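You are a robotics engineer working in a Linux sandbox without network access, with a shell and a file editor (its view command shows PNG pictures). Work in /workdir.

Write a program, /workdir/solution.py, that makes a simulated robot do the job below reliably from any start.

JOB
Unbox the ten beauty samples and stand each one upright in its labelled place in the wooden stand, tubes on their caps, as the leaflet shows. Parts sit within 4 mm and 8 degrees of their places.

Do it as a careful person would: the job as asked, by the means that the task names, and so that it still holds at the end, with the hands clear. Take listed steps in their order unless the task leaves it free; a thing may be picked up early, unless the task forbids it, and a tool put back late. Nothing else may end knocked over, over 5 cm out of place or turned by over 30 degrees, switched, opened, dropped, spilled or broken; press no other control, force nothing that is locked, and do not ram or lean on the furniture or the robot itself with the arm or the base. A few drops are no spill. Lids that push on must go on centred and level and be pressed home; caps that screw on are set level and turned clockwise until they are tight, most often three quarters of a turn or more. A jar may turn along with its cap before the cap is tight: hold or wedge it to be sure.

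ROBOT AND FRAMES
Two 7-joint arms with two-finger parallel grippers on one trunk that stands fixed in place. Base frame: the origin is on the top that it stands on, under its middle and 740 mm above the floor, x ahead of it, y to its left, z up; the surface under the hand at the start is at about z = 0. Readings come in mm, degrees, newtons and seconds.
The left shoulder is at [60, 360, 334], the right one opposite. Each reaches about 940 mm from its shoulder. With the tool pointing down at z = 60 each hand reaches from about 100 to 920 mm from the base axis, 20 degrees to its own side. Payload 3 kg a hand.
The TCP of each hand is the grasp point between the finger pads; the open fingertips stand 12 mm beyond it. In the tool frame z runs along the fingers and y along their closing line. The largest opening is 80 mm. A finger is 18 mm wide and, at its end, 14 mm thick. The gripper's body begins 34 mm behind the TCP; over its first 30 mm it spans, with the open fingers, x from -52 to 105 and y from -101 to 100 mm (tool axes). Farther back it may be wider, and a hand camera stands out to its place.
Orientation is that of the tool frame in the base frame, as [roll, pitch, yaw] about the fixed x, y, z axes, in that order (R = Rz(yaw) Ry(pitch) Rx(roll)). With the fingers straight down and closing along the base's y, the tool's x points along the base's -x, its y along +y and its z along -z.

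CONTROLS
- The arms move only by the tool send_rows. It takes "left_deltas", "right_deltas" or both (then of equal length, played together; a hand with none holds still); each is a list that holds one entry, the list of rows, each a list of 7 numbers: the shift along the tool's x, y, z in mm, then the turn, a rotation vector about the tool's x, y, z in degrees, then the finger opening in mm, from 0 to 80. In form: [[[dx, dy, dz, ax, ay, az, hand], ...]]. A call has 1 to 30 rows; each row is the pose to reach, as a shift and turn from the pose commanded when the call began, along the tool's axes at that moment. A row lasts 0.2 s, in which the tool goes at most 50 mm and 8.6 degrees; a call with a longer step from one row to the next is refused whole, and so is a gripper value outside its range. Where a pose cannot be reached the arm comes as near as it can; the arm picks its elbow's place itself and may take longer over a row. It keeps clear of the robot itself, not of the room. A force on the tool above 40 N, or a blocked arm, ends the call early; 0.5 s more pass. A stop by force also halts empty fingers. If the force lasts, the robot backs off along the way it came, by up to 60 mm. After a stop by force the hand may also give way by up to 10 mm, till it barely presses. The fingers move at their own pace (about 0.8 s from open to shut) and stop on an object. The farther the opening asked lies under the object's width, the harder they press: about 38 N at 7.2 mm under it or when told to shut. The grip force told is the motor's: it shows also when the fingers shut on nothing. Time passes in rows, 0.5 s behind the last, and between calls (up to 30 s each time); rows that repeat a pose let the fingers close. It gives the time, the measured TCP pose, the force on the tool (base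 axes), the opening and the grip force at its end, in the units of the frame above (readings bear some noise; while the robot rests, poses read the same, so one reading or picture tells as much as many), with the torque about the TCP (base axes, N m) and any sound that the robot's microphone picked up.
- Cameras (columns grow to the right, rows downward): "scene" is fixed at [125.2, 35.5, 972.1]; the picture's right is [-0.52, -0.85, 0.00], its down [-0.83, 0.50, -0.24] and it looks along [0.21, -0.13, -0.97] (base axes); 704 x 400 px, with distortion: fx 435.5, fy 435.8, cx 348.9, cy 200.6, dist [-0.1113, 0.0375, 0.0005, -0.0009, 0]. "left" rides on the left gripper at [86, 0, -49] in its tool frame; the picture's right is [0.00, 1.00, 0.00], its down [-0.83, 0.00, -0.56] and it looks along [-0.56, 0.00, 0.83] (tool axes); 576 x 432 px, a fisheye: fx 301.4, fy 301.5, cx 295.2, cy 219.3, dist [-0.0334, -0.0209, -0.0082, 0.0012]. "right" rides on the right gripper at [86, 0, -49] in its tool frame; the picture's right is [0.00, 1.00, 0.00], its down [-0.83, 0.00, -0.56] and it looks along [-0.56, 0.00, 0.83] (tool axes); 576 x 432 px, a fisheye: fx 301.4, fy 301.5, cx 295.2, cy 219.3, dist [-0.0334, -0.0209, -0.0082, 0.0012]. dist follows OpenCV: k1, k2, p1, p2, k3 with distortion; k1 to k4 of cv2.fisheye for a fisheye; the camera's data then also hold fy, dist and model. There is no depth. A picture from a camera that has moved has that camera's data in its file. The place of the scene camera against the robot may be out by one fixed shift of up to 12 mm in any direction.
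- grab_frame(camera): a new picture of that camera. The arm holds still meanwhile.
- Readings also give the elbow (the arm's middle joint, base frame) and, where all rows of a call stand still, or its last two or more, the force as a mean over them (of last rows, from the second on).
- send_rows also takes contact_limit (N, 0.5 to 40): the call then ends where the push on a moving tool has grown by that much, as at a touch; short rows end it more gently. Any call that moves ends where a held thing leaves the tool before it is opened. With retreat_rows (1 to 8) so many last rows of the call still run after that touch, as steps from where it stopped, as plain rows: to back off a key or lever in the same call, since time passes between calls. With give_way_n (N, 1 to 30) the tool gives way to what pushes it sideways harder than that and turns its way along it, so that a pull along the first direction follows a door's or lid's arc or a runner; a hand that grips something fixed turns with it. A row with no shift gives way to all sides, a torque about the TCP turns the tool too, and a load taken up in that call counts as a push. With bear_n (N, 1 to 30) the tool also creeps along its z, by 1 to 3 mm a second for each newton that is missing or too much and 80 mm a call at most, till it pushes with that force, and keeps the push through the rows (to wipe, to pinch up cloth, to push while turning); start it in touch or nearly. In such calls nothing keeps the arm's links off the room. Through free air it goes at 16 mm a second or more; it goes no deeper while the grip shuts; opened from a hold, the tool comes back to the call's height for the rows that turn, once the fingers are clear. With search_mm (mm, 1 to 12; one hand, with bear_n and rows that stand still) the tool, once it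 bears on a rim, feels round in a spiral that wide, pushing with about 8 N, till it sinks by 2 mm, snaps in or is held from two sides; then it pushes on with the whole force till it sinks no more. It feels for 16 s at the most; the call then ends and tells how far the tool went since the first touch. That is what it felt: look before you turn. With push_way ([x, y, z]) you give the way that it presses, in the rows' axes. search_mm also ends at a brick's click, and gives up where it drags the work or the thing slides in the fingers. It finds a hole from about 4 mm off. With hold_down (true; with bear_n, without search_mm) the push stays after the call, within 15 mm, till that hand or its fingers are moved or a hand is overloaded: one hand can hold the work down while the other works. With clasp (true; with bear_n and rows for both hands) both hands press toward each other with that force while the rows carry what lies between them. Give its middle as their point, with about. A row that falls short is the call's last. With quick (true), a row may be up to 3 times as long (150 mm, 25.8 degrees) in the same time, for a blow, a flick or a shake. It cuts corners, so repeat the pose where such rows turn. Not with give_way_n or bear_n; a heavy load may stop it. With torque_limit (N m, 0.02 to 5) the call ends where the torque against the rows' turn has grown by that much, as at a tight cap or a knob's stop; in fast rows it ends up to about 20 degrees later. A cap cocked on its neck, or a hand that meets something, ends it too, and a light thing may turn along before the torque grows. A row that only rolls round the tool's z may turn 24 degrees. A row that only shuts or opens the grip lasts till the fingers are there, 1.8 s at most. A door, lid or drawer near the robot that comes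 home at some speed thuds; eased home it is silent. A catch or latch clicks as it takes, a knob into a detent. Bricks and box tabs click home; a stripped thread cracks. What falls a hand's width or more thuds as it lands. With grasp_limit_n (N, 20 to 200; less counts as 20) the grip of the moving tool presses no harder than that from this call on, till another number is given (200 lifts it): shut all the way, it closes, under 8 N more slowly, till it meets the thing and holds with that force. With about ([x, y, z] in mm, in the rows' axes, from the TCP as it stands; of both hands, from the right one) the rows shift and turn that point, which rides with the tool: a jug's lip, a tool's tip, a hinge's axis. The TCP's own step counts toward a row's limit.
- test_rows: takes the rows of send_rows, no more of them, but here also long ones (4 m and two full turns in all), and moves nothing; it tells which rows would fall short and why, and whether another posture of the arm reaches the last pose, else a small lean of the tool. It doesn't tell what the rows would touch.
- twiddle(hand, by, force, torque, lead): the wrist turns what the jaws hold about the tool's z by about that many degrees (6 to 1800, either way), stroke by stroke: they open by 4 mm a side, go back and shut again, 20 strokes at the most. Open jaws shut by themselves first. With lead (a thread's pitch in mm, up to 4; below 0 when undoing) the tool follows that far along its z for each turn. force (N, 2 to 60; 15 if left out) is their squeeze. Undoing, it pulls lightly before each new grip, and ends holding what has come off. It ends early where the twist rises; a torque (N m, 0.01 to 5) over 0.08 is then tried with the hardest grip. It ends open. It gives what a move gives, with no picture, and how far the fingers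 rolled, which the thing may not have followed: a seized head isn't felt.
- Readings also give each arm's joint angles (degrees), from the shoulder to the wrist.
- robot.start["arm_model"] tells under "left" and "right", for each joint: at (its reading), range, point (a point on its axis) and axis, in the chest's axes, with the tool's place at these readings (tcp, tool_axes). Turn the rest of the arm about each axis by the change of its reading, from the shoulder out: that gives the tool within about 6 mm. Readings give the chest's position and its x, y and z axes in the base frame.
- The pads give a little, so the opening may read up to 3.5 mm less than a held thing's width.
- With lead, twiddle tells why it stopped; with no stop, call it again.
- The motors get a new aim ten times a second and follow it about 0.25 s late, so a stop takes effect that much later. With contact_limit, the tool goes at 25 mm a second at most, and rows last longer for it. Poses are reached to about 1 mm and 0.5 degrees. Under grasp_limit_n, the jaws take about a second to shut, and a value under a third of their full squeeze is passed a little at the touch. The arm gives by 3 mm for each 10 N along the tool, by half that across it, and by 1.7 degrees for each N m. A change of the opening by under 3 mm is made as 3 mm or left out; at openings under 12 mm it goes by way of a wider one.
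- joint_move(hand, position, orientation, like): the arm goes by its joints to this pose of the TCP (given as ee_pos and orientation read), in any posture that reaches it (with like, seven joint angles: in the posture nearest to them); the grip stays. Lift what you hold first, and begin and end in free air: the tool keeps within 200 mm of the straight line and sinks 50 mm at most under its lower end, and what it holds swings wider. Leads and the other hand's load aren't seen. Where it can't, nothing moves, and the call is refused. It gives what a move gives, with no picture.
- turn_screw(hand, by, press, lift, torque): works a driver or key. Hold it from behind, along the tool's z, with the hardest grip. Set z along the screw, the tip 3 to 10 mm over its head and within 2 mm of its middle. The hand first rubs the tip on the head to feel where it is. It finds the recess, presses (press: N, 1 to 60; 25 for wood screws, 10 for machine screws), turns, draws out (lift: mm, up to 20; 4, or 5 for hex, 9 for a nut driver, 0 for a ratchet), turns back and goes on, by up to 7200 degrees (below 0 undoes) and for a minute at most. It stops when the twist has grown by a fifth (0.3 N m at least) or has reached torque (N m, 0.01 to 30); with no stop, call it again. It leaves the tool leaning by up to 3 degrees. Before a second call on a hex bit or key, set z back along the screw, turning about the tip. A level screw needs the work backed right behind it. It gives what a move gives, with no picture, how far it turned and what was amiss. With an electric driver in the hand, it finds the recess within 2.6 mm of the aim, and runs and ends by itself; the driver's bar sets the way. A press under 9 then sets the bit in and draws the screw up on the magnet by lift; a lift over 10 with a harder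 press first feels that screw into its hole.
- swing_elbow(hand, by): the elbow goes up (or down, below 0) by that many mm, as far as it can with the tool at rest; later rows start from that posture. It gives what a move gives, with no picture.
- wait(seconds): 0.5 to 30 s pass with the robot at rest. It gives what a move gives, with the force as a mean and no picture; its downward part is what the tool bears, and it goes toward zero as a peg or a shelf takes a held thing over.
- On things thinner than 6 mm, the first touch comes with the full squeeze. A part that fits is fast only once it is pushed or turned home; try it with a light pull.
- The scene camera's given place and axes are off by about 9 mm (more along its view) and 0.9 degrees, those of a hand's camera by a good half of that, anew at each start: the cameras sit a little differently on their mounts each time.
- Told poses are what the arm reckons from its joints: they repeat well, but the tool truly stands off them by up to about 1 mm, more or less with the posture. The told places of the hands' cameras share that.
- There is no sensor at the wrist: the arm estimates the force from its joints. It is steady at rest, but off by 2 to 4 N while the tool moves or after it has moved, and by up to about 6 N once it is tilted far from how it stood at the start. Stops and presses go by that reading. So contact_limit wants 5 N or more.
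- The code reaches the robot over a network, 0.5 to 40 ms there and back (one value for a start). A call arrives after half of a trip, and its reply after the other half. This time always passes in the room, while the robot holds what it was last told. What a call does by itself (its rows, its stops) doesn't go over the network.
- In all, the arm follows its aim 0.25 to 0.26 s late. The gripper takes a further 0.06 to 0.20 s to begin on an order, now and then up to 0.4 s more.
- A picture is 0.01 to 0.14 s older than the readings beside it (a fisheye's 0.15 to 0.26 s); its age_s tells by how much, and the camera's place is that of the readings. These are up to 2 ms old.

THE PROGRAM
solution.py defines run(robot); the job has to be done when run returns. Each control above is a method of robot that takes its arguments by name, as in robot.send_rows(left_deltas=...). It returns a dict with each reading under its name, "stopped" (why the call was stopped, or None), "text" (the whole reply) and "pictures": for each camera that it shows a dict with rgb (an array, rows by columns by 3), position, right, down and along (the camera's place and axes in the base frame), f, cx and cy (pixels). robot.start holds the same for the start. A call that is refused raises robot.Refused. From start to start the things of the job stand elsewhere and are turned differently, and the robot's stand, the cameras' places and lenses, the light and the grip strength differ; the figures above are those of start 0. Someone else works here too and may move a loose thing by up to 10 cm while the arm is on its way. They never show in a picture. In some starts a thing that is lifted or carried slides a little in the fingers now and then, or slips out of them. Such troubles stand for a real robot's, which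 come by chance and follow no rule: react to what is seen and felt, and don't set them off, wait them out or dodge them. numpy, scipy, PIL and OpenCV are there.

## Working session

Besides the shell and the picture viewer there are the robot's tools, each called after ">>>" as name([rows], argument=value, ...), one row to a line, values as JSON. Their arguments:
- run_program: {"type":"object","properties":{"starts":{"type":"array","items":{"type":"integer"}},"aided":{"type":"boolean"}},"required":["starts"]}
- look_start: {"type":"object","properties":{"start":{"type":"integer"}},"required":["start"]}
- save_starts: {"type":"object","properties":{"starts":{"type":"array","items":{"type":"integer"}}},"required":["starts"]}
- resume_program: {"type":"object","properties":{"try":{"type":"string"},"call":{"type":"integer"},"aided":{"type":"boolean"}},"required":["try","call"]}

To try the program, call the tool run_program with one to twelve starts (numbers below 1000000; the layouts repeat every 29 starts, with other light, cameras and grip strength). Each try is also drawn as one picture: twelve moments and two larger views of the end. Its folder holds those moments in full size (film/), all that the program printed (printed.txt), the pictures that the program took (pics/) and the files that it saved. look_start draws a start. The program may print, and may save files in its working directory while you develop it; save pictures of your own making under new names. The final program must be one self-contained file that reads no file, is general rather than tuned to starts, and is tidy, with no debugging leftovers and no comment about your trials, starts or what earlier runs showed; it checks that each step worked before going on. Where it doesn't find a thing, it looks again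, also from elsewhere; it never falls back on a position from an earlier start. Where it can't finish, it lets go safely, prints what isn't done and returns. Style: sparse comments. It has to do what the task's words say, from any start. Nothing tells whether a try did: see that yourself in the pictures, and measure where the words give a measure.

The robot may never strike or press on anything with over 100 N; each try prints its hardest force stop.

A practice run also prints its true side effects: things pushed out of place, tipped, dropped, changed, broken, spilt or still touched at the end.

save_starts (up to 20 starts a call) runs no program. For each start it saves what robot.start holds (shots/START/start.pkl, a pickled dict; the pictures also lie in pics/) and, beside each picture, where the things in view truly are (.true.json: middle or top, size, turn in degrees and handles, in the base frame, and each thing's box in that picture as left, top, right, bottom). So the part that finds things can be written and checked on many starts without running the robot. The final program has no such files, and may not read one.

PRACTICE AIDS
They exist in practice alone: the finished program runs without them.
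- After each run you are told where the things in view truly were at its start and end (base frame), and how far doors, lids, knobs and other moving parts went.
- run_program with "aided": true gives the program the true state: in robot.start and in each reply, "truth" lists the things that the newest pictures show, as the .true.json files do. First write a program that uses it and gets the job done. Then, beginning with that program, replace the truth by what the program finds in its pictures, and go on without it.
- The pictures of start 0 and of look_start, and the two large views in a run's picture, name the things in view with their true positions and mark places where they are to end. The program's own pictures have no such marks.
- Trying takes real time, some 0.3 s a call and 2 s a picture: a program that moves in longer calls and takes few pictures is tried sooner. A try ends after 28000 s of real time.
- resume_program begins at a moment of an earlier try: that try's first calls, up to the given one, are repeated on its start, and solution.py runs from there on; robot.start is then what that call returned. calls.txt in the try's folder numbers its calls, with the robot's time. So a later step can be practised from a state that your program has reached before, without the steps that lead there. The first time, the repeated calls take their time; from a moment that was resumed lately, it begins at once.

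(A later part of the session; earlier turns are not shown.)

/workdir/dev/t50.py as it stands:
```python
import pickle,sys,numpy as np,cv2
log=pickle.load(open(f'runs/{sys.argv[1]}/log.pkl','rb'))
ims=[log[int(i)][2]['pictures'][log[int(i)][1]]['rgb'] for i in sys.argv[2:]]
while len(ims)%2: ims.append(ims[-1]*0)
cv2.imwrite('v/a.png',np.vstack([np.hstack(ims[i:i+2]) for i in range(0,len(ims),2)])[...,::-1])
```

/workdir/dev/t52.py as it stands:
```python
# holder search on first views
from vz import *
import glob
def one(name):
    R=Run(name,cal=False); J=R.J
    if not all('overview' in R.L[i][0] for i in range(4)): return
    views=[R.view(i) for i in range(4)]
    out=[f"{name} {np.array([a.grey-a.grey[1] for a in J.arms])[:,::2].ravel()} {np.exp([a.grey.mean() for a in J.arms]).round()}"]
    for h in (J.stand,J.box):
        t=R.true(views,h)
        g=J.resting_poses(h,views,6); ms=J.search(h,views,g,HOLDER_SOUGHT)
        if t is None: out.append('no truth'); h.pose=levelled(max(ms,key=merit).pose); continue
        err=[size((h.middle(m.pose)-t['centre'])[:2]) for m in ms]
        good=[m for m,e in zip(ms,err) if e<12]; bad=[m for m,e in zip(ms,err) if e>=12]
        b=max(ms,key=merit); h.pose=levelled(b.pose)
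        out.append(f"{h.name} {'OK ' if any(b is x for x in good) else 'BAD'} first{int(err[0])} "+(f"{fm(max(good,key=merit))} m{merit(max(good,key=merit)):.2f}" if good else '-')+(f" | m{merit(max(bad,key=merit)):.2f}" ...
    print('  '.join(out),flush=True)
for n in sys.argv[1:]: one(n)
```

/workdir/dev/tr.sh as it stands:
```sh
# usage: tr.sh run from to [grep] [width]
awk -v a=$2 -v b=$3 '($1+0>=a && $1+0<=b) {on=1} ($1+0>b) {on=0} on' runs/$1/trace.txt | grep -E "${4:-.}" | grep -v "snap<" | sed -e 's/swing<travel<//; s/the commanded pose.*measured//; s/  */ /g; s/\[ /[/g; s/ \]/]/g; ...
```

>>> run_program(starts=[310,311,312,313,314,315,316,317,318,319], aided=true)

```text
start 310: the program ran to its end; ended at 651 s after 403 calls; force stops 0; side effects: none; picture: runs/035_start310/film.png
truly, at the start (base frame, mm): large taming cream sachet middle [462.0, 239.0, 54.0], turned -102.0 degrees; small taming cream sachet middle [424.0, 63.0, 44.0], turned -102.0 degrees; dry shampoo can middle [440.0, 148.0, 57.0], turned -102.0 degrees; mint mask tube middle [315.0, 275.0, 33.0], turned -102.0 degrees; mini hand cream tube middle [277.0, 101.0, 32.0], turned -102.0 degrees; square polish bottle middle [326.0, 13.0, 34.0], turned -113.0 degrees; scent vial middle [390.0, 326.0, 32.0], turned -142.0 degrees; square lipstick middle [376.0, 134.0, 39.0], turned -102.0 degrees; lip balm pot middle [390.0, 203.0, 23.0], turned -102.0 degrees; serum carton middle [295.0, 187.0, 34.0], turned -102.0 degrees; sample stand leaflet middle [630.0, 26.0, 133.0], turned -91.0 degrees; open july box middle [356.0, 174.0, 17.0], turned -102.0 degrees; sample stand middle [356.0, -170.0, 23.0], turned -90.0 degrees
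truly, at the end (base frame, mm): large taming cream sachet middle [401.0, -72.0, 76.0], turned -90.0 degrees; small taming cream sachet middle [400.0, -159.0, 66.0], turned -90.0 degrees; dry shampoo can middle [402.0, -228.0, 79.0], turned -89.0 degrees; mint mask tube middle [402.0, -288.0, 74.0], turned -89.0 degrees; mini hand cream tube middle [325.0, -47.0, 51.0], turned -90.0 degrees; square polish bottle middle [325.0, -100.0, 42.0], turned -90.0 degrees; scent vial middle [326.0, -146.0, 40.0], turned -148.0 degrees; square lipstick middle [326.0, -188.0, 43.0], turned -89.0 degrees; lip balm pot middle [325.0, -237.0, 27.0], turned -82.0 degrees; serum carton middle [326.0, -292.0, 46.0], turned -90.0 degrees
[403] All ten samples stand in their places.
[403] real 762 cpu 139 pics 88 t 650.9 refused 0 MB 336

start 311: the program ran to its end; ended at 605 s after 382 calls; force stops 0; side effects: none; picture: runs/035_start311/film.png
truly, at the start (base frame, mm): large taming cream sachet middle [446.0, 210.0, 54.0], turned -90.0 degrees; small taming cream sachet middle [446.0, 30.0, 44.0], turned -90.0 degrees; dry shampoo can middle [444.0, 117.0, 57.0], turned -90.0 degrees; mint mask tube middle [295.0, 215.0, 33.0], turned -90.0 degrees; mini hand cream tube middle [294.0, 37.0, 32.0], turned -90.0 degrees; square polish bottle middle [384.0, 25.0, 38.0], turned -90.0 degrees; scent vial middle [386.0, 225.0, 36.0], turned -90.0 degrees; square lipstick middle [384.0, 90.0, 39.0], turned -90.0 degrees; lip balm pot middle [384.0, 160.0, 23.0], turned -90.0 degrees; serum carton middle [293.0, 125.0, 34.0], turned -90.0 degrees; sample stand leaflet middle [616.0, -60.0, 133.0], turned -95.0 degrees; sample stand middle [356.0, -220.0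, 23.0], turned -90.0 degrees; open july box middle [356.0, 125.0, 17.0], turned -90.0 degrees
truly, at the end (base frame, mm): large taming cream sachet middle [400.0, -121.0, 76.0], turned -90.0 degrees; small taming cream sachet middle [400.0, -207.0, 66.0], turned -90.0 degrees; dry shampoo can middle [402.0, -279.0, 79.0], turned -88.0 degrees; mint mask tube middle [402.0, -338.0, 74.0], turned -89.0 degrees; mini hand cream tube middle [325.0, -97.0, 51.0], turned -90.0 degrees; square polish bottle middle [325.0, -149.0, 42.0], turned -91.0 degrees; scent vial middle [326.0, -196.0, 40.0], turned -73.0 degrees; square lipstick middle [326.0, -238.0, 43.0], turned -89.0 degrees; lip balm pot middle [326.0, -287.0, 27.0], turned -90.0 degrees; serum carton middle [325.0, -342.0, 46.0], turned -90.0 degrees
[381] All ten samples stand in their places.
[381] real 703 cpu 117 pics 85 t 604.5 refused 1 MB 332

start 312: the program ran to its end; ended at 642 s after 384 calls; force stops 0; side effects: none; picture: runs/035_start312/film.png
truly, at the start (base frame, mm): large taming cream sachet middle [396.0, 160.0, 54.0], turned -90.0 degrees; small taming cream sachet middle [396.0, -20.0, 44.0], turned -90.0 degrees; dry shampoo can middle [394.0, 67.0, 57.0], turned -90.0 degrees; mint mask tube middle [245.0, 165.0, 33.0], turned -90.0 degrees; mini hand cream tube middle [244.0, -13.0, 32.0], turned -90.0 degrees; square polish bottle middle [334.0, -25.0, 38.0], turned -90.0 degrees; scent vial middle [336.0, 175.0, 36.0], turned -90.0 degrees; square lipstick middle [334.0, 40.0, 39.0], turned -90.0 degrees; lip balm pot middle [334.0, 110.0, 23.0], turned -90.0 degrees; serum carton middle [243.0, 75.0, 34.0], turned -90.0 degrees; sample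 stand leaflet middle [577.0, -72.0, 133.0], turned -90.0 degrees
truly, at the end (base frame, mm): large taming cream sachet middle [350.0, -173.0, 76.0], turned -89.0 degrees; small taming cream sachet middle [351.0, -258.0, 66.0], turned -90.0 degrees; dry shampoo can middle [352.0, -329.0, 79.0], turned -90.0 degrees; mint mask tube middle [352.0, -388.0, 74.0], turned -90.0 degrees; mini hand cream tube middle [276.0, -147.0, 51.0], turned -90.0 degrees; square polish bottle middle [276.0, -199.0, 42.0], turned -91.0 degrees; scent vial middle [276.0, -246.0, 40.0], turned -92.0 degrees; square lipstick middle [276.0, -288.0, 43.0], turned -90.0 degrees; lip balm pot middle [276.0, -337.0, 27.0], turned -92.0 degrees; serum carton middle [276.0, -392.0, 46.0], turned -90.0 degrees
[384] All ten samples stand in their places.
[384] real 726 cpu 118 pics 84 t 641.9 refused 0 MB 331

start 313: the program ran to its end; ended at 623 s after 398 calls; force stops 0; side effects: none; picture: runs/035_start313/film.png
truly, at the start (base frame, mm): large taming cream sachet middle [446.0, 210.0, 54.0], turned -90.0 degrees; small taming cream sachet middle [446.0, 30.0, 44.0], turned -90.0 degrees; dry shampoo can middle [444.0, 117.0, 57.0], turned -90.0 degrees; mint mask tube middle [295.0, 215.0, 33.0], turned -90.0 degrees; mini hand cream tube middle [294.0, 37.0, 32.0], turned -90.0 degrees; square polish bottle middle [384.0, 25.0, 38.0], turned -90.0 degrees; scent vial middle [386.0, 225.0, 36.0], turned -90.0 degrees; square lipstick middle [384.0, 90.0, 39.0], turned -90.0 degrees; lip balm pot middle [384.0, 160.0, 23.0], turned -90.0 degrees; serum carton middle [293.0, 125.0, 34.0], turned -90.0 degrees; sample stand leaflet middle [616.0,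 -89.0, 133.0], turned -92.0 degrees; open july box middle [356.0, 125.0, 17.0], turned -90.0 degrees; sample stand middle [356.0, -220.0, 23.0], turned -90.0 degrees
truly, at the end (base frame, mm): large taming cream sachet middle [400.0, -121.0, 76.0], turned -90.0 degrees; small taming cream sachet middle [401.0, -208.0, 66.0], turned -90.0 degrees; dry shampoo can middle [403.0, -277.0, 79.0], turned -90.0 degrees; mint mask tube middle [402.0, -338.0, 74.0], turned -90.0 degrees; mini hand cream tube middle [326.0, -97.0, 51.0], turned -91.0 degrees; square polish bottle middle [326.0, -148.0, 42.0], turned -90.0 degrees; scent vial middle [325.0, -196.0, 40.0], turned -92.0 degrees; square lipstick middle [326.0, -238.0, 43.0], turned -90.0 degrees; lip balm pot middle [326.0, -286.0, 27.0], turned -95.0 degrees; serum carton middle [326.0, -342.0, 46.0], turned -90.0 degrees
[54] the lipstick has been moved
[398] All ten samples stand in their places.
[398] real 715 cpu 116 pics 88 t 623.0 refused 0 MB 332

start 314: the program ran to its end; ended at 2577 s after 1340 calls; force stops 0; side effects: none; picture: runs/035_start314/film.png
truly, at the start (base frame, mm): large taming cream sachet middle [446.0, 310.0, 54.0], turned -90.0 degrees; small taming cream sachet middle [446.0, 130.0, 44.0], turned -90.0 degrees; dry shampoo can middle [444.0, 217.0, 57.0], turned -90.0 degrees; mint mask tube middle [295.0, 315.0, 33.0], turned -90.0 degrees; mini hand cream tube middle [294.0, 137.0, 32.0], turned -90.0 degrees; square polish bottle middle [384.0, 125.0, 38.0], turned -90.0 degrees; scent vial middle [386.0, 325.0, 36.0], turned -90.0 degrees; square lipstick middle [384.0, 190.0, 39.0], turned -90.0 degrees; lip balm pot middle [384.0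, 260.0, 23.0], turned -90.0 degrees; serum carton middle [293.0, 225.0, 34.0], turned -90.0 degrees; sample stand leaflet middle [620.0, 19.0, 133.0], turned -93.0 degrees; open july box middle [356.0, 225.0, 17.0], turned -90.0 degrees; sample stand middle [356.0, -120.0, 23.0], turned -90.0 degrees
truly, at the end (base frame, mm): large taming cream sachet middle [400.0, -22.0, 76.0], turned -90.0 degrees; small taming cream sachet middle [400.0, -107.0, 66.0], turned -90.0 degrees; dry shampoo can middle [402.0, -178.0, 79.0], turned -89.0 degrees; mint mask tube middle [402.0, -238.0, 74.0], turned -90.0 degrees; mini hand cream tube middle [326.0, 4.0, 51.0], turned -89.0 degrees; square polish bottle middle [326.0, -49.0, 42.0], turned -90.0 degrees; scent vial middle [325.0, -96.0, 40.0], turned -90.0 degrees; square lipstick middle [325.0, -138.0, 43.0], turned -91.0 degrees; lip balm pot middle [325.0, -187.0, 27.0], turned -89.0 degrees; serum carton middle [325.0, -241.0, 46.0], turned -90.0 degrees
[132] the nail polish is nowhere to be seen
[582] the shampoo can is nowhere to be seen
[657] the shampoo can is nowhere to be seen
[712] the nail polish has been moved
[730] the mask tube has been moved
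[748] the nail polish has been moved
[767] the nail polish has been moved
[786] the nail polish has been moved
[805] the mask tube has been moved
[822] the nail polish has been moved
[841] the mask tube has been moved
[857] the nail polish has been moved
[877] the mask tube has been moved
[894] the mask tube has been moved
[927] the nail polish has been moved
[1142] the scent vial is nowhere to be seen
[1254] the scent vial is nowhere to be seen
[1340] Not in their places: shampoo can, mask tube, nail polish, scent vial, lipstick, lip balm, serum carton.
[1340] real 2079 cpu 702 pics 318 t 2576.7 refused 0 MB 698

start 315: the program ran to its end; ended at 738 s after 431 calls; force stops 0; side effects: none; picture: runs/035_start315/film.png
truly, at the start (base frame, mm): large taming cream sachet middle [396.0, 110.0, 54.0], turned -90.0 degrees; small taming cream sachet middle [396.0, -70.0, 44.0], turned -90.0 degrees; dry shampoo can middle [394.0, 17.0, 57.0], turned -90.0 degrees; mint mask tube middle [245.0, 115.0, 33.0], turned -90.0 degrees; mini hand cream tube middle [244.0, -63.0, 32.0], turned -90.0 degrees; square polish bottle middle [334.0, -75.0, 38.0], turned -90.0 degrees; scent vial middle [336.0, 125.0, 36.0], turned -90.0 degrees; square lipstick middle [322.0, -138.0, 35.0], turned -147.0 degrees; lip balm pot middle [334.0, 60.0, 23.0], turned -90.0 degrees; serum carton middle [243.0, 25.0, 34.0], turned -90.0 degrees; sample stand leaflet middle [574.0, -112.0, 133.0], turned -88.0 degrees; open july box middle [306.0, 25.0, 17.0], turned -90.0 degrees; sample stand middle [306.0, -320.0, 23.0], turned -90.0 degrees
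truly, at the end (base frame, mm): large taming cream sachet middle [350.0, -222.0, 76.0], turned -90.0 degrees; small taming cream sachet middle [351.0, -308.0, 66.0], turned -90.0 degrees; dry shampoo can middle [353.0, -377.0, 79.0], turned -89.0 degrees; mint mask tube middle [352.0, -438.0, 74.0], turned -90.0 degrees; mini hand cream tube middle [276.0, -196.0, 51.0], turned -90.0 degrees; square polish bottle middle [276.0, -249.0, 42.0], turned -91.0 degrees; scent vial middle [276.0, -296.0, 40.0], turned -95.0 degrees; square lipstick middle [277.0, -338.0, 43.0], turned 90.0 degrees; lip balm pot middle [277.0, -387.0, 27.0], turned -88.0 degrees; serum carton middle [277.0, -442.0, 46.0], turned -90.0 degrees
[430] All ten samples stand in their places.
[430] real 805 cpu 148 pics 89 t 738.0 refused 1 MB 336

start 316: the program ran to its end; ended at 690 s after 418 calls; force stops 0; side effects: none; picture: runs/035_start316/film.png
truly, at the start (base frame, mm): large taming cream sachet middle [396.0, 310.0, 54.0], turned -90.0 degrees; small taming cream sachet middle [396.0, 130.0, 44.0], turned -90.0 degrees; dry shampoo can middle [394.0, 217.0, 57.0], turned -90.0 degrees; mint mask tube middle [245.0, 315.0, 33.0], turned -90.0 degrees; mini hand cream tube middle [244.0, 137.0, 32.0], turned -90.0 degrees; square polish bottle middle [334.0, 125.0, 38.0], turned -90.0 degrees; scent vial middle [336.0, 325.0, 36.0], turned -90.0 degrees; square lipstick middle [334.0, 190.0, 39.0], turned -90.0 degrees; lip balm pot middle [334.0, 260.0, 23.0], turned -90.0 degrees; serum carton middle [243.0, 225.0, 34.0], turned -90.0 degrees; sample stand leaflet middle [557.0, 60.0, 133.0], turned -92.0 degrees
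truly, at the end (base frame, mm): large taming cream sachet middle [350.0, -22.0, 76.0], turned -90.0 degrees; small taming cream sachet middle [351.0, -108.0, 66.0], turned -90.0 degrees; dry shampoo can middle [351.0, -178.0, 79.0], turned -87.0 degrees; mint mask tube middle [353.0, -238.0, 74.0], turned -90.0 degrees; mini hand cream tube middle [275.0, 3.0, 51.0], turned -90.0 degrees; square polish bottle middle [276.0, -49.0, 42.0], turned -91.0 degrees; scent vial middle [276.0, -96.0, 40.0], turned -87.0 degrees; square lipstick middle [277.0, -138.0, 43.0], turned -90.0 degrees; lip balm pot middle [276.0, -187.0, 27.0], turned 150.0 degrees; serum carton middle [276.0, -242.0, 46.0], turned -90.0 degrees
[103] 103 rise<_rise2<take<_bring2 row 9 (right hand): the held thing left the tool; the comma {'heard': 'thud'}
[103] the small sachet left the fingers
[415] All ten samples stand in their places.
[415] real 762 cpu 132 pics 89 t 689.9 refused 3 MB 333

start 317: the program ran to its end; ended at 709 s after 420 calls; force stops 0; side effects: none; picture: runs/035_start317/film.png
truly, at the start (base frame, mm): large taming cream sachet middle [396.0, 260.0, 54.0], turned -90.0 degrees; small taming cream sachet middle [396.0, 80.0, 44.0], turned -90.0 degrees; dry shampoo can middle [394.0, 167.0, 57.0], turned -90.0 degrees; mint mask tube middle [245.0, 265.0, 33.0], turned -90.0 degrees; mini hand cream tube middle [244.0, 87.0, 32.0], turned -90.0 degrees; square polish bottle middle [334.0, 75.0, 38.0], turned -90.0 degrees; scent vial middle [351.0, 361.0, 8.0], turned 1.0 degrees; square lipstick middle [334.0, 140.0, 39.0], turned -90.0 degrees; lip balm pot middle [334.0, 210.0, 23.0], turned -90.0 degrees; serum carton middle [243.0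, 175.0, 34.0], turned -90.0 degrees; sample stand leaflet middle [568.0, 41.0, 133.0], turned -87.0 degrees; sample stand middle [306.0, -170.0, 23.0], turned -90.0 degrees
truly, at the end (base frame, mm): large taming cream sachet middle [350.0, -71.0, 76.0], turned -90.0 degrees; small taming cream sachet middle [351.0, -158.0, 66.0], turned -90.0 degrees; dry shampoo can middle [352.0, -228.0, 79.0], turned -89.0 degrees; mint mask tube middle [352.0, -288.0, 74.0], turned -90.0 degrees; mini hand cream tube middle [275.0, -47.0, 51.0], turned -90.0 degrees; square polish bottle middle [276.0, -99.0, 42.0], turned -90.0 degrees; scent vial middle [276.0, -146.0, 40.0], turned -132.0 degrees; square lipstick middle [276.0, -188.0, 43.0], turned -89.0 degrees; lip balm pot middle [275.0, -237.0, 27.0], turned -87.0 degrees; serum carton middle [276.0, -292.0, 46.0], turned -90.0 degrees
[416] All ten samples stand in their places.
[416] real 807 cpu 159 pics 87 t 709.3 refused 4 MB 333

start 318: the program ran to its end; ended at 699 s after 426 calls; force stops 0; side effects: none; picture: runs/035_start318/film.png
truly, at the start (base frame, mm): large taming cream sachet middle [396.0, 310.0, 54.0], turned -90.0 degrees; small taming cream sachet middle [396.0, 130.0, 44.0], turned -90.0 degrees; dry shampoo can middle [394.0, 217.0, 57.0], turned -90.0 degrees; mint mask tube middle [245.0, 315.0, 33.0], turned -90.0 degrees; mini hand cream tube middle [244.0, 137.0, 32.0], turned -90.0 degrees; square polish bottle middle [277.0, 59.0, 34.0], turned -85.0 degrees; scent vial middle [336.0, 325.0, 36.0], turned -90.0 degrees; square lipstick middle [354.0, 64.0, 35.0], turned 42.0 degrees; lip balm pot middle [334.0, 260.0, 23.0], turned -90.0 degrees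; serum carton middle [244.0, 225.0, 34.0], turned -90.0 degrees; sample stand leaflet middle [573.0, 95.0, 133.0], turned -92.0 degrees; open july box middle [306.0, 225.0, 17.0], turned -90.0 degrees
truly, at the end (base frame, mm): large taming cream sachet middle [351.0, -22.0, 76.0], turned -90.0 degrees; small taming cream sachet middle [351.0, -108.0, 66.0], turned -90.0 degrees; dry shampoo can middle [353.0, -177.0, 79.0], turned -89.0 degrees; mint mask tube middle [352.0, -238.0, 74.0], turned -90.0 degrees; mini hand cream tube middle [276.0, 2.0, 51.0], turned -88.0 degrees; square polish bottle middle [276.0, -49.0, 42.0], turned -91.0 degrees; scent vial middle [277.0, -95.0, 40.0], turned -90.0 degrees; square lipstick middle [276.0, -138.0, 43.0], turned 90.0 degrees; lip balm pot middle [276.0, -186.0, 27.0], turned 180.0 degrees; serum carton middle [276.0, -242.0, 46.0], turned -90.0 degrees
[90] the large sachet has slid in the fingers
[422] All ten samples stand in their places.
[422] real 789 cpu 154 pics 91 t 698.5 refused 4 MB 336

start 319: the program ran to its end; ended at 673 s after 405 calls; force stops 0; side effects: none; picture: runs/035_start319/film.png
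truly, at the start (base frame, mm): large taming cream sachet middle [446.0, 160.0, 54.0], turned -90.0 degrees; small taming cream sachet middle [446.0, -20.0, 44.0], turned -90.0 degrees; dry shampoo can middle [444.0, 67.0, 57.0], turned -90.0 degrees; mint mask tube middle [295.0, 165.0, 33.0], turned -90.0 degrees; mini hand cream tube middle [294.0, -13.0, 32.0], turned -90.0 degrees; square polish bottle middle [384.0, -25.0, 38.0], turned -90.0 degrees; scent vial middle [386.0, 175.0, 36.0], turned -90.0 degrees; square lipstick middle [335.0, -90.0, 35.0], turned -166.0 degrees; lip balm pot middle [384.0, 110.0, 23.0], turned -90.0 degrees; serum carton middle [293.0, 75.0, 34.0], turned -90.0 degrees; sample stand leaflet middle [610.0, -89.0, 133.0], turned -89.0 degrees; sample stand middle [356.0, -270.0, 23.0], turned -90.0 degrees; open july box middle [356.0, 75.0, 17.0], turned -90.0 degrees
truly, at the end (base frame, mm): large taming cream sachet middle [401.0, -172.0, 76.0], turned -90.0 degrees; small taming cream sachet middle [400.0, -257.0, 66.0], turned -90.0 degrees; dry shampoo can middle [402.0, -329.0, 79.0], turned -85.0 degrees; mint mask tube middle [403.0, -388.0, 74.0], turned -91.0 degrees; mini hand cream tube middle [326.0, -147.0, 51.0], turned -89.0 degrees; square polish bottle middle [326.0, -199.0, 42.0], turned -89.0 degrees; scent vial middle [325.0, -246.0, 40.0], turned -89.0 degrees; square lipstick middle [326.0, -288.0, 43.0], turned -90.0 degrees; lip balm pot middle [326.0, -337.0, 27.0], turned -90.0 degrees; serum carton middle [326.0, -392.0, 46.0], turned -90.0 degrees
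[405] All ten samples stand in their places.
[405] real 765 cpu 136 pics 90 t 672.9 refused 0 MB 336
```

```bash
cd /workdir && dev/py dev/t50.py 035_start314 0 1 4 8 && dev/py dev/t52.py 035_start314 && sh dev/tr.sh 035_start314 0 50 'fit' 130 | grep -v "search<" | head -24
```

```text
035_start314 [ 0.05 -0.08  0.06 -0.08] [202. 180.]  stand OK  first2 e0.75 c0.82 s0.03 n3205 m1.15 | m0.62  box OK  first3 e0.64 c0.52 s0.02 n1582 m0.89 | m0.64
 fit survey<_bring2 stand v12 e0.73 c0.81 s0.04 n9206 at[355.5 -119.9 23.9] err[-0.5 0.1 0.9] tilt0/0
 fit survey<_bring2 box v12 e0.72 c0.70 s0.03 n3123 at[355.4 225.3 18.3] err[-0.6 0.3 1.3] tilt0/0
 fit survey<_bring2 large v12 e0.82 c0.71 s0.36 n591 at[446.8 310.6 54.4] err[0.8 0.6 0.4] tilt1/0
 fit survey<_bring2 small v12 e0.83 c0.72 s0.20 n883 at[445.1 130.7 46.3] err[-0.9 0.7 2.3] tilt1/0
 fit survey<_bring2 shampoo can v12 e0.69 c0.73 s0.35 n886 at[444.2 217.3 57.1] err[0.2 0.3 0.1] tilt0/0
 fit survey<_bring2 mask tube v12 e0.80 c0.79 s0.08 n1095 at[293.9 315.7 34.8] err[-1.1 0.7 1.8] tilt98/99
 fit survey<_bring2 hand cream v12 e0.73 c0.78 s0.15 n1559 at[293.6 137.1 33.6] err[-0.4 0.1 1.6] tilt98/99
 fit survey<_bring2 nail polish v12 e0.64 c0.52 s0.39 n975 at[383.3 124.8 39.4] err[-0.7 -0.2 1.4] tilt1/0
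 fit survey<_bring2 scent vial v12 e0.71 c0.56 s0.17 n436 at[386.2 326.1 36.8] err[0.2 1.1 0.8] tilt0/0
 fit survey<_bring2 lipstick v12 e0.79 c0.50 s0.09 n750 at[383.8 190. 39.6] err[-0.2 0. 0.6] tilt1/0
 fit survey<_bring2 lip balm v12 e0.86 c0.69 s0.35 n290 at[384. 260.5 24.3] err[-0. 0.5 1.3] tilt0/0
 fit survey<_bring2 serum carton v12 e0.82 c0.70 s0.26 n725 at[293. 225.6 35.5] err[-0. 0.6 1.5] tilt90/90
 fit id<survey<_bring2 nail polish v12 e0.64 c0.52 s0.39 n975 at[383.3 124.8 39.4] err[-0.7 -0.2 1.4] tilt1/0
 fit id<survey<_bring2 nail polish v12 e0.28 c0.04 s0.04 n1355 at[317.9 -50.1 41.9] err[-66.1 -175.1 3.9] tilt3/0
 fit id<survey<_bring2 nail polish v12 e0.25 c0.05 s0.04 n1350 at[326.9 -47.4 42.2] err[-57.1 -172.4 4.2] tilt4/0
 fit id<survey<_bring2 nail polish v12 e0.47 c0.51 s0.28 n1141 at[382.6 125.7 56.6] err[-1.4 0.7 18.6] tilt0/0
 fit id<examine<find nail polish v2 e0.86 c0.56 s0.31 n247 at[381.4 122.7 40.3] err[-2.6 -2.3 2.3] tilt1/0
 fit id<examine<find nail polish v2 e0.44 c0.04 s0.04 n256 at[320.1 -45.7 42.1] err[-63.9 -170.7 4.1] tilt5/0
 fit id<examine<find nail polish v2 e0.37 c0.05 s0.04 n227 at[320.7 -46.2 41.9] err[-63.3 -171.2 3.9] tilt1/0
 fit id<examine<find nail polish v2 e0.48 c0.60 s0.31 n320 at[380.6 122.5 57.9] err[-3.4 -2.5 19.9] tilt1/0
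 fit id<examine<find nail polish v4 e0.70 c0.48 s0.30 n526 at[382. 122.7 40.1] err[-2. -2.3 2.1] tilt1/0
 fit id<examine<find nail polish v4 e0.34 c0.04 s0.04 n385 at[320.2 -46.4 41.7] err[-63.8 -171.4 3.7] tilt6/0
 fit id<examine<find nail polish v4 e0.35 c0.04 s0.04 n383 at[320.2 -46.5 41.6] err[-63.8 -171.5 3.6] tilt6/0
 fit id<examine<find nail polish v4 e0.46 c0.54 s0.22 n652 at[381.7 122.5 57.3] err[-2.3 -2.5 19.3] tilt1/0
```

View /workdir/v/a.png

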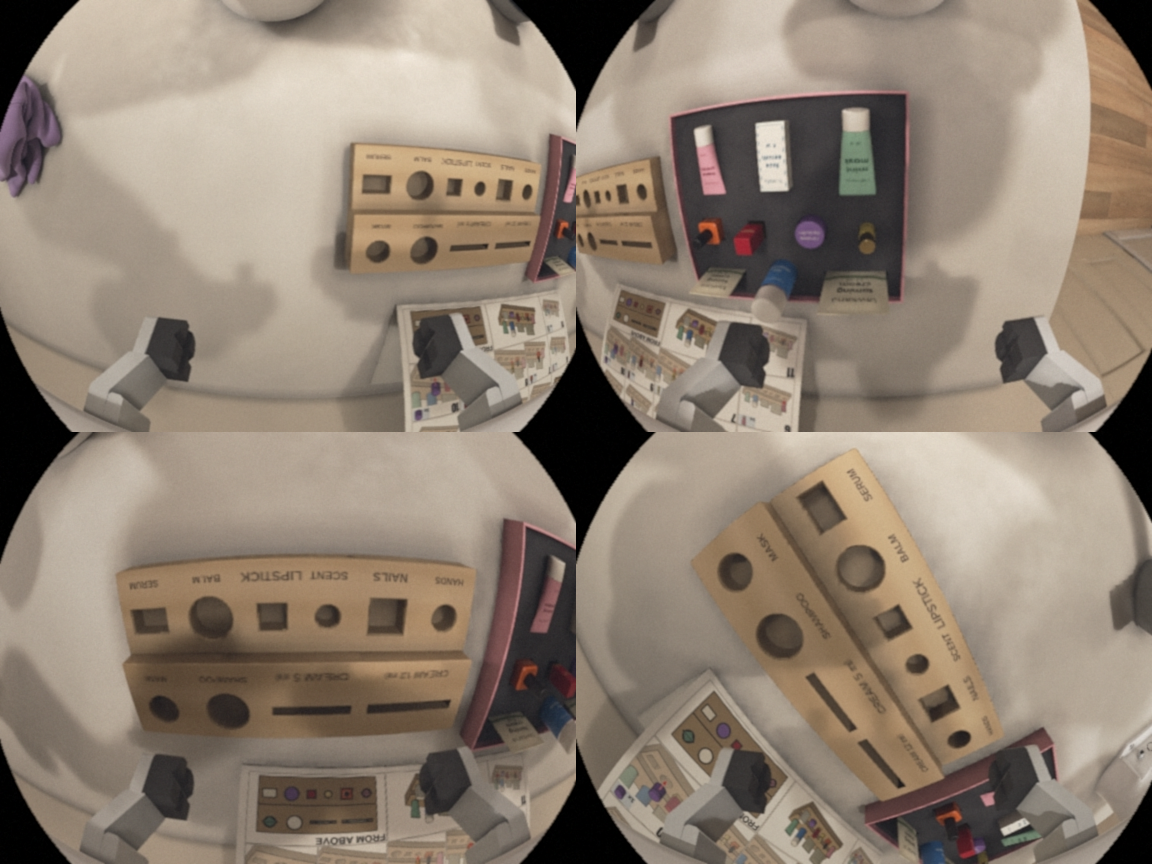

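```bash
cd /workdir; ls; ls keep; wc -l src/*.py; md5sum final.py keep/good1.py; ls runs | tail -25
```

```text
dev
final.py
keep
pics
runs
shots
solution.py
src
src_015
src_ctx3
src_ctx4
src_ctx5
src_ctx6
src_ctx7
src_ctx8
src_ctx9
start0
truth.txt
v
good1.py
src_good1
   208 src/a_geometry.py
   146 src/b_things.py
   209 src/c_arm.py
   284 src/d_vision.py
   487 src/e_plan.py
    66 src/f_moves.py
   448 src/g_watch.py
   226 src/h_job.py
  2074 total
18bb3085463988e7246554ad676c3bda  final.py
18bb3085463988e7246554ad676c3bda  keep/good1.py
033_start117
033_start14
033_start171
033_start279
033_start3
034_start300
034_start301
034_start302
034_start303
034_start304
034_start305
034_start306
034_start307
034_start308
034_start309
035_start310
035_start311
035_start312
035_start313
035_start314
035_start315
035_start316
035_start317
035_start318
035_start319
```

```bash
cd /workdir; cat src/d_vision.py
```

```text
# ---------------------------------------------------------------- fitting shapes to pictures

Outline = namedtuple('Outline', 'points along outward contour colours')
Patch = namedtuple('Patch', 'points colours')
Match = namedtuple('Match', 'steps edges colour spill seen pose', defaults=(None,))
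DIRECTIONS = 8
LENS_RADIUS, BURNT_OUT = 288, 249

# A tint is (log red/green, log blue/green); light is the log of the brightness against the table's.
Colour = namedtuple('Colour', 'pale full tolerance darkest brightest')
COLOURS = {
    'cream': Colour((0.02, -0.06), (0.05, -0.13), 0.045, -1.1, 0.3),
    'blue': Colour((-0.13, 0.19), (-0.45, 0.42), 0.08, -2, 0.3),
    'pink': Colour((0.24, 0.03), (0.3, 0.12), 0.08, -1.3, 0.5),
    'rose': Colour((0.14, 0.06), (0.3, 0.07), 0.07, -1.3, 0.5),
    'orange': Colour((0.28, -0.06), (0.62, -0.3), 0.11, -1.5, 0.4),
    'red': Colour((0.38, 0.08), (1.0, 0.2), 0.12, -2, 0.2),
    'gold': Colour((0.07, -0.11), (0.22, -0.4), 0.09, -1.5, 0.8),
    'yellow': Colour((0.08, -0.19), (0.12, -0.45), 0.07, -1.6, 0.5),
    'mint': Colour((-0.14, -0.09), (-0.27, -0.1), 0.07, -1.2, 0.5),
    'purple': Colour((0.09, 0.24), (0.19, 0.46), 0.07, -1.6, 0.3),
    'wood': Colour((0.08, -0.1), (0.13, -0.18), 0.05, -1.1, 0.2),
    'white': Colour((0, 0), (0, 0.02), 0.07, -0.9, 2),
    'bright': Colour((0, 0), (0, 0.02), 0.08, 0.35, 2),
    'dark': Colour((-0.02, 0.08), (-0.04, 0.12), 0.06, -2, -0.5),
    'black': Colour((0, 0.04), (0, 0.1), 0.09, -3, -0.6),
}


def spread_along(edges, spacing):
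    """Points at even spacing on a set of edges, and the edge that each lies on."""
    ends = np.cumsum(size(edges[:, 1] - edges[:, 0]))
    at = np.arange(spacing / 2, ends.max(initial=0), spacing)
    index = np.searchsorted(ends, at)
    return edges[index, 1] - unit(edges[index, 1] - edges[index, 0]) * (ends[index] - at)[:, None], index


def outline_of(thing, eye, spacing):
    """The thing's edges as seen from the eye, all in its own frame; outward leads away from the named colour."""
    parts = []
    for hull in thing.hulls:
        edges, contour = hull.seen_edges(eye)
        points, index = spread_along(edges, spacing)
        along = unit(edges[index, 1] - edges[index, 0])
        outward = unit(np.cross(along, points - eye))
        outward *= np.sign((outward * (points - hull.middle)).sum(1))[:, None]
        parts.append((points, along, outward, contour[index], np.full(len(points), hull.colour)))
    for colour, edges, outward in thing.marks:
        points, index = spread_along(edges, spacing / 2)
        parts.append((points, unit(edges[index, 1] - edges[index, 0]), outward[index],
                      np.ones(len(points), bool), np.full(len(points), colour)))
    return Outline(*map(np.concatenate, zip(*parts)))


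def mean(values):
    return values.sum(-1) / max(values.shape[-1], 1)


def chosen(record, kept):
    return type(record)(*(field[kept] for field in record))


def tint_and_light(image, grey=0):
    """A channel that is burnt out counts as no darker than the others."""
    logs = np.log(image + 6) - grey
    logs = np.where(image > BURNT_OUT, logs.max(-1, keepdims=True), logs)
    return logs[..., ::2] - logs[..., 1:2], logs.mean(-1)


def grey_of(image):
    """The logs of red, green and blue in the bright grey parts of a picture of the table."""
    pixels = image[20:300:3, 60:-60:3]
    tint, light = tint_and_light(pixels[pixels.max(-1) <= BURNT_OUT])
    bright = tint[light > np.percentile(light, 60)]
    warmth = bright[:, 0] - bright[:, 1]
    cast = np.insert(np.median(bright[warmth <= np.percentile(warmth, 40)], 0), 1, 0)
    return np.float32(cast - cast.mean() + np.percentile(tint_and_light(pixels)[1], 80))


class View:
    """A picture of a hand's camera, with the things that stood in front of others when it was taken."""

    def __init__(self, arm, picture, blockers):
        self.arm, self.tool, self.opening, self.blockers = arm, arm.tool, arm.opening, blockers
        self.focal, self.centre = np.array([picture['f'], picture['fy']]), np.array([picture['cx'], picture['cy']])
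        self.warp = np.r_[picture['dist'][::-1], 1]
        image = cv2.GaussianBlur(picture['rgb'].astype(np.float32), (0, 0), 0.7)
        self.last_pixel = np.array(image.shape[1::-1]) - 1
        if arm.grey is None:
            arm.grey = grey_of(image)
        self.tint, self.light = tint_and_light(image, arm.grey)
        # Brightness and two colour differences, weighted so that shadows count for less than colours.
        self.mixed = image @ np.float32([[0.33, 0.9, 0.45], [0.33, -0.9, 0.45], [0.33, 0, -0.9]])
        self.grain = np.median(size(self.mixed - cv2.GaussianBlur(self.mixed, (0, 0), 1.5))[60:300, 100:-100])
        self.shares = {}

    @property
    def camera(self):
        return self.tool @ self.arm.mount

    def project(self, points):
        """Pixels of points in the camera's frame."""
        aside = np.hypot(points[..., X], points[..., Y]) + 1e-6
        angle = np.minimum(np.arctan2(aside, points[..., Z]), 1.3)
        scale = angle * np.polyval(self.warp, angle ** 2) / aside
        return points[..., :2] * scale[..., None] * self.focal + self.centre

    def shows(self, pixels, border=5):
        in_frame = ((pixels > border) & (pixels < self.last_pixel - border)).all(-1)
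        return in_frame & (size(pixels - self.centre) < LENS_RADIUS - border)

    def index(self, pixels):
        whole = np.clip(pixels + 0.5, 0, self.last_pixel).astype(int)
        return whole[..., 1], whole[..., 0]

    def sample(self, image, pixels):
        return cv2.remap(image, pixels.astype(np.float32), None, cv2.INTER_CUBIC)

    @cached_property
    def fine_detail(self):
        return abs(cv2.GaussianBlur(self.light, (0, 0), 0.8) - cv2.GaussianBlur(self.light, (0, 0), 2.5))

    def firmness(self, slope, brightness):
        """0 to 1: how far a slope stands out from the grain and from soft shading."""
        return slope ** 2 / (slope ** 2 + (0.9 * self.grain + 0.012 * brightness) ** 2 + 0.1)

    @cached_property
    def edge_distances(self):
        """For each direction, the distance of every pixel from the nearest edge across that direction."""
        smooth = cv2.GaussianBlur(self.mixed, (0, 0), 0.8)
        slopes = np.stack([cv2.Sobel(smooth, -1, *order, scale=1 / 8) for order in ((1, 0), (0, 1))], -1)
        slope = np.take_along_axis(slopes, size(slopes).argmax(2)[..., None, None], 2)[:, :, 0]
        scaled = (slope * 40 / (0.5 * self.grain + 0.012 * smooth[..., :1] + 0.25)).clip(-9000, 9000).astype(np.int16)
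        edges = cv2.Canny(scaled[..., 0].copy(), scaled[..., 1].copy(), 35, 70, L2gradient=True) > 0
        direction = np.arctan2(slope[..., 1], slope[..., 0]) / np.pi * DIRECTIONS
        blanks = [np.uint8(~edges | (abs((direction - k + 4) % DIRECTIONS - 4) > 1)) for k in range(DIRECTIONS)]
        return np.float16([cv2.distanceTransform(blank, cv2.DIST_L2, 3).clip(0, 99) for blank in blanks])

    def nearness(self, pixels, across, slack):
        """0 to 1: how near the pixels are to edges across those directions."""
        direction = np.round(np.arctan2(across[..., 1], across[..., 0]) / np.pi * DIRECTIONS).astype(int) % DIRECTIONS
        return np.exp(-(np.float32(self.edge_distances[(direction, *self.index(pixels))]) / slack) ** 2)

    def likeness(self, colours, pixels):
        """0 to 1: how well the pixels (last axis: one for each of the colours) show them."""
        found = np.zeros(pixels.shape[:-1], np.float32)
        for colour in set(colours):
            found[..., colours == colour] = self.share(colour)[self.index(pixels[..., colours == colour, :])]
        return found

    def share(self, name):
        if name not in self.shares:
            colour = COLOURS[name]
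            way = np.subtract(colour.full, colour.pale, dtype=np.float32)
            tint = self.tint - np.float32(colour.pale)
            off = size(tint - (tint @ way / (way @ way)).clip(0, 1)[..., None] * way) / colour.tolerance
            beyond = (self.light - self.light.clip(colour.darkest, colour.brightest)) / 0.2
            self.shares[name] = np.exp(-off ** 2 - beyond ** 2).astype(np.float16)
        return self.shares[name]


class Sighting:
    """A thing in a view; frame(steps) gives its pose in the camera's frame for the unknown steps."""

    def __init__(self, view, thing, frame, scenery):
        self.view, self.thing, self.frame = view, thing, frame
        self.blockers = [(at, hull) for at, hull in view.blockers + scenery if hull not in thing.hulls]

    def pixels(self, points, steps):
        return self.view.project(carry(self.frame(steps), points))

    def visible(self, points, steps):
        frame, camera = self.frame(steps), self.view.camera
        kept = self.view.shows(self.pixels(points, steps))
        kept &= ~hidden(inverse(frame)[:3, 3], points, placed(pose(), self.thing.hulls))
        kept[kept] = ~hidden(camera[:3, 3], carry(camera @ frame, points[kept]), self.blockers)
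        return kept

    def outline(self, steps, count):
        """About that many points of the visible outline, and the picture's directions across it."""
        eye = inverse(self.frame(steps))[:3, 3]
        outline = outline_of(self.thing, eye, max(self.thing.girth / count, size(eye) / 200))
        outline = chosen(outline, self.visible(outline.points, steps))
        here, along, outward = (self.pixels(outline.points + 0.1 * shift, steps)
                                for shift in (0, outline.along, outline.outward))
        across = unit((along - here)[:, ::-1] * (1, -1))
        return outline, across * np.sign((across * (outward - here)).sum(1))[:, None]

    def patches(self, steps, count):
        """Points well inside the thing's parts, and points just outside them, with the parts' colours."""
        eye = inverse(self.frame(steps))[:3, 3]
        inner = []
        for hull in self.thing.hulls:
            points, normals = hull.skin(self.thing.girth / 70)
            kept = (normals * unit(eye - points)).sum(1) > 0.15
            inner.append((points[kept], np.full(kept.sum(), hull.colour)))
        inner = Patch(*map(np.concatenate, zip(*inner)))
        inner = chosen(inner, self.visible(inner.points, steps))
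        outline = self.outline(steps, count)[0]
        outer = Patch(outline.points + outline.outward * self.thing.girth / 90, outline.colours)
        clear = ~hidden(eye, eye + 2 * (outer.points - eye), placed(pose(), self.thing.hulls))
        return chosen(inner, slice(None, None, len(inner.points) // count + 1)), chosen(outer, clear & outline.contour)

    def rough_scores(self, steps, trials, slack):
        """How well the picture bears out each of the trials near steps, and the weight of that."""
        outline, across = self.outline(steps, 70)
        inner, outer = self.patches(steps, 50)
        if len(across) < 6 or len(inner.points) < 3:
            return 0, 0
        frames = self.frame(trials)
        edge, inside, outside = (self.view.project(carry(frames, part.points)) for part in (outline, inner, outer))
        near = self.view.nearness(edge, across, slack)
        colour = (self.view.likeness(inner.colours, inside) * self.view.shows(inside)).mean(1)
        spill = mean(self.view.likeness(outer.colours, outside))
        return np.average(near, 1, 0.4 + 0.6 * outline.contour) + colour * (1 - 0.7 * spill), len(across)

    def edges_across(self, steps, reach):
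        """For points of the outline: pixels moved per unknown, and the offsets and weights of the edges nearby."""
        outline, across = self.outline(steps, 240)
        if len(across) < 4:
            return np.zeros((0, len(steps))), np.zeros((0, 3)), np.zeros((0, 3)), outline
        here = self.pixels(outline.points, steps)
        moved = self.pixels(outline.points, steps + 0.01 * np.eye(len(steps)))
        rates = ((moved - here) * across).sum(-1).T / 0.01
        offsets = np.arange(-reach - 3, reach + 3.1, 0.5)
        line = here[:, None] + offsets[:, None] * across[:, None]
        beside = across[:, None, ::-1] * (1, -1)
        profile = sum(self.view.sample(self.view.mixed, line + shift * beside) for shift in (-1.5, 0, 1.5)) / 3
        slope = size(profile[:, 6:-4] - profile[:, 4:-6])
        before, peak, after = slope[:, :-2], slope[:, 1:-1], slope[:, 2:]
        offsets = offsets[6:-6] + 0.25 * ((after - before) / (2 * peak - before - after + 1e-6)).clip(-1, 1)
        weights = (peak >= before) * (peak > after) * self.view.firmness(peak, profile[:, 6:-6, 0])
        weights *= (peak / (peak.max(1, keepdims=True) + 1e-6)) ** 0.3
        # Print makes thin lines; a true edge parts two areas, with the thing's colour on the inner side.
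        weights *= (size(profile[:, 12:] - profile[:, :-12]) / (2 * peak + 1e-6)).clip(0.25, 1)
        weights *= 0.4 + 0.6 * self.view.likeness(outline.colours, line[:, 1:-11].swapaxes(0, 1)).T
        best = np.argsort(-weights, 1)[:, :3]
        return rates, np.take_along_axis(offsets, best, 1), np.take_along_axis(weights, best, 1), outline


class Fit:
    """Finds the steps that bring the sightings onto their pictures; spread is how far off each may be."""

    def __init__(self, sightings, spread):
        self.sightings, self.spread = sightings, np.asarray(spread, float) + 1e-3
        self.random = np.random.default_rng(0)

    def rough(self, start, scatter=None, rounds=4, count=300):
        """(score, steps) by ever narrower random trials."""
        steps, shape = np.array(start, float), np.diag(self.spread if scatter is None else scatter)
        for slack in np.geomspace(6, 2, rounds):
            trials = steps + np.r_[np.zeros((1, len(steps))), self.random.normal(size=(count, len(steps)))] @ shape
            scores, weights = zip(*(sighting.rough_scores(steps, trials, slack) for sighting in self.sightings))
            if not sum(weights):
                return 0, steps
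            scores = sum(score * weight for score, weight in zip(scores, weights)) / sum(weights)
            scores = scores - 0.02 * np.log1p(size(trials / self.spread) ** 2)
            order = np.argsort(-scores)[:count // 20]
            steps = trials[order[0]]
            shape = np.linalg.cholesky(np.cov(trials[order].T) + 0.1 * shape.T @ shape + 1e-9 * np.eye(len(steps))).T
        return scores[order[0]], steps

    def fine(self, steps, reaches=(4, 3, 2.5)):
        """Settles the outlines on the edges nearby."""
        for reach in reaches:
            found = [sighting.edges_across(steps, reach) for sighting in self.sightings]
            rates, offsets, weights = (np.concatenate(parts) for parts in list(zip(*found))[:3])
            contour = np.concatenate([part[3].contour[:len(part[0])] for part in found])
            change = np.zeros(len(steps))
            for slack in np.geomspace(reach / 1.7, reach / 4, 8):
                misses = offsets - (rates @ change)[:, None]
                pulls = weights * np.exp(-0.5 * (misses / slack) ** 2)
                shares = pulls / (pulls.sum(1, keepdims=True) + 0.15) * (1 + contour)[:, None] / (8 * slack ** 2)
                prior = 1 / self.spread ** 2
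                information = rates.T * shares.sum(1) @ rates + np.diag(prior)
                change += np.linalg.solve(information, rates.T @ (shares * misses).sum(1) - prior * (steps + change))
            steps = steps + change
        near = np.minimum(2 * (weights * np.exp(-0.5 * misses ** 2)).max(1, initial=0), 1)
        likeness = [[sighting.view.likeness(patch.colours, sighting.pixels(patch.points, steps))
                     for patch in sighting.patches(steps, 80)] for sighting in self.sightings]
        colour, spill = (mean(np.concatenate(part)) for part in zip(*likeness))
        return Match(steps, max(mean(near[contour]), mean(near)), colour, spill, contour.sum())
```

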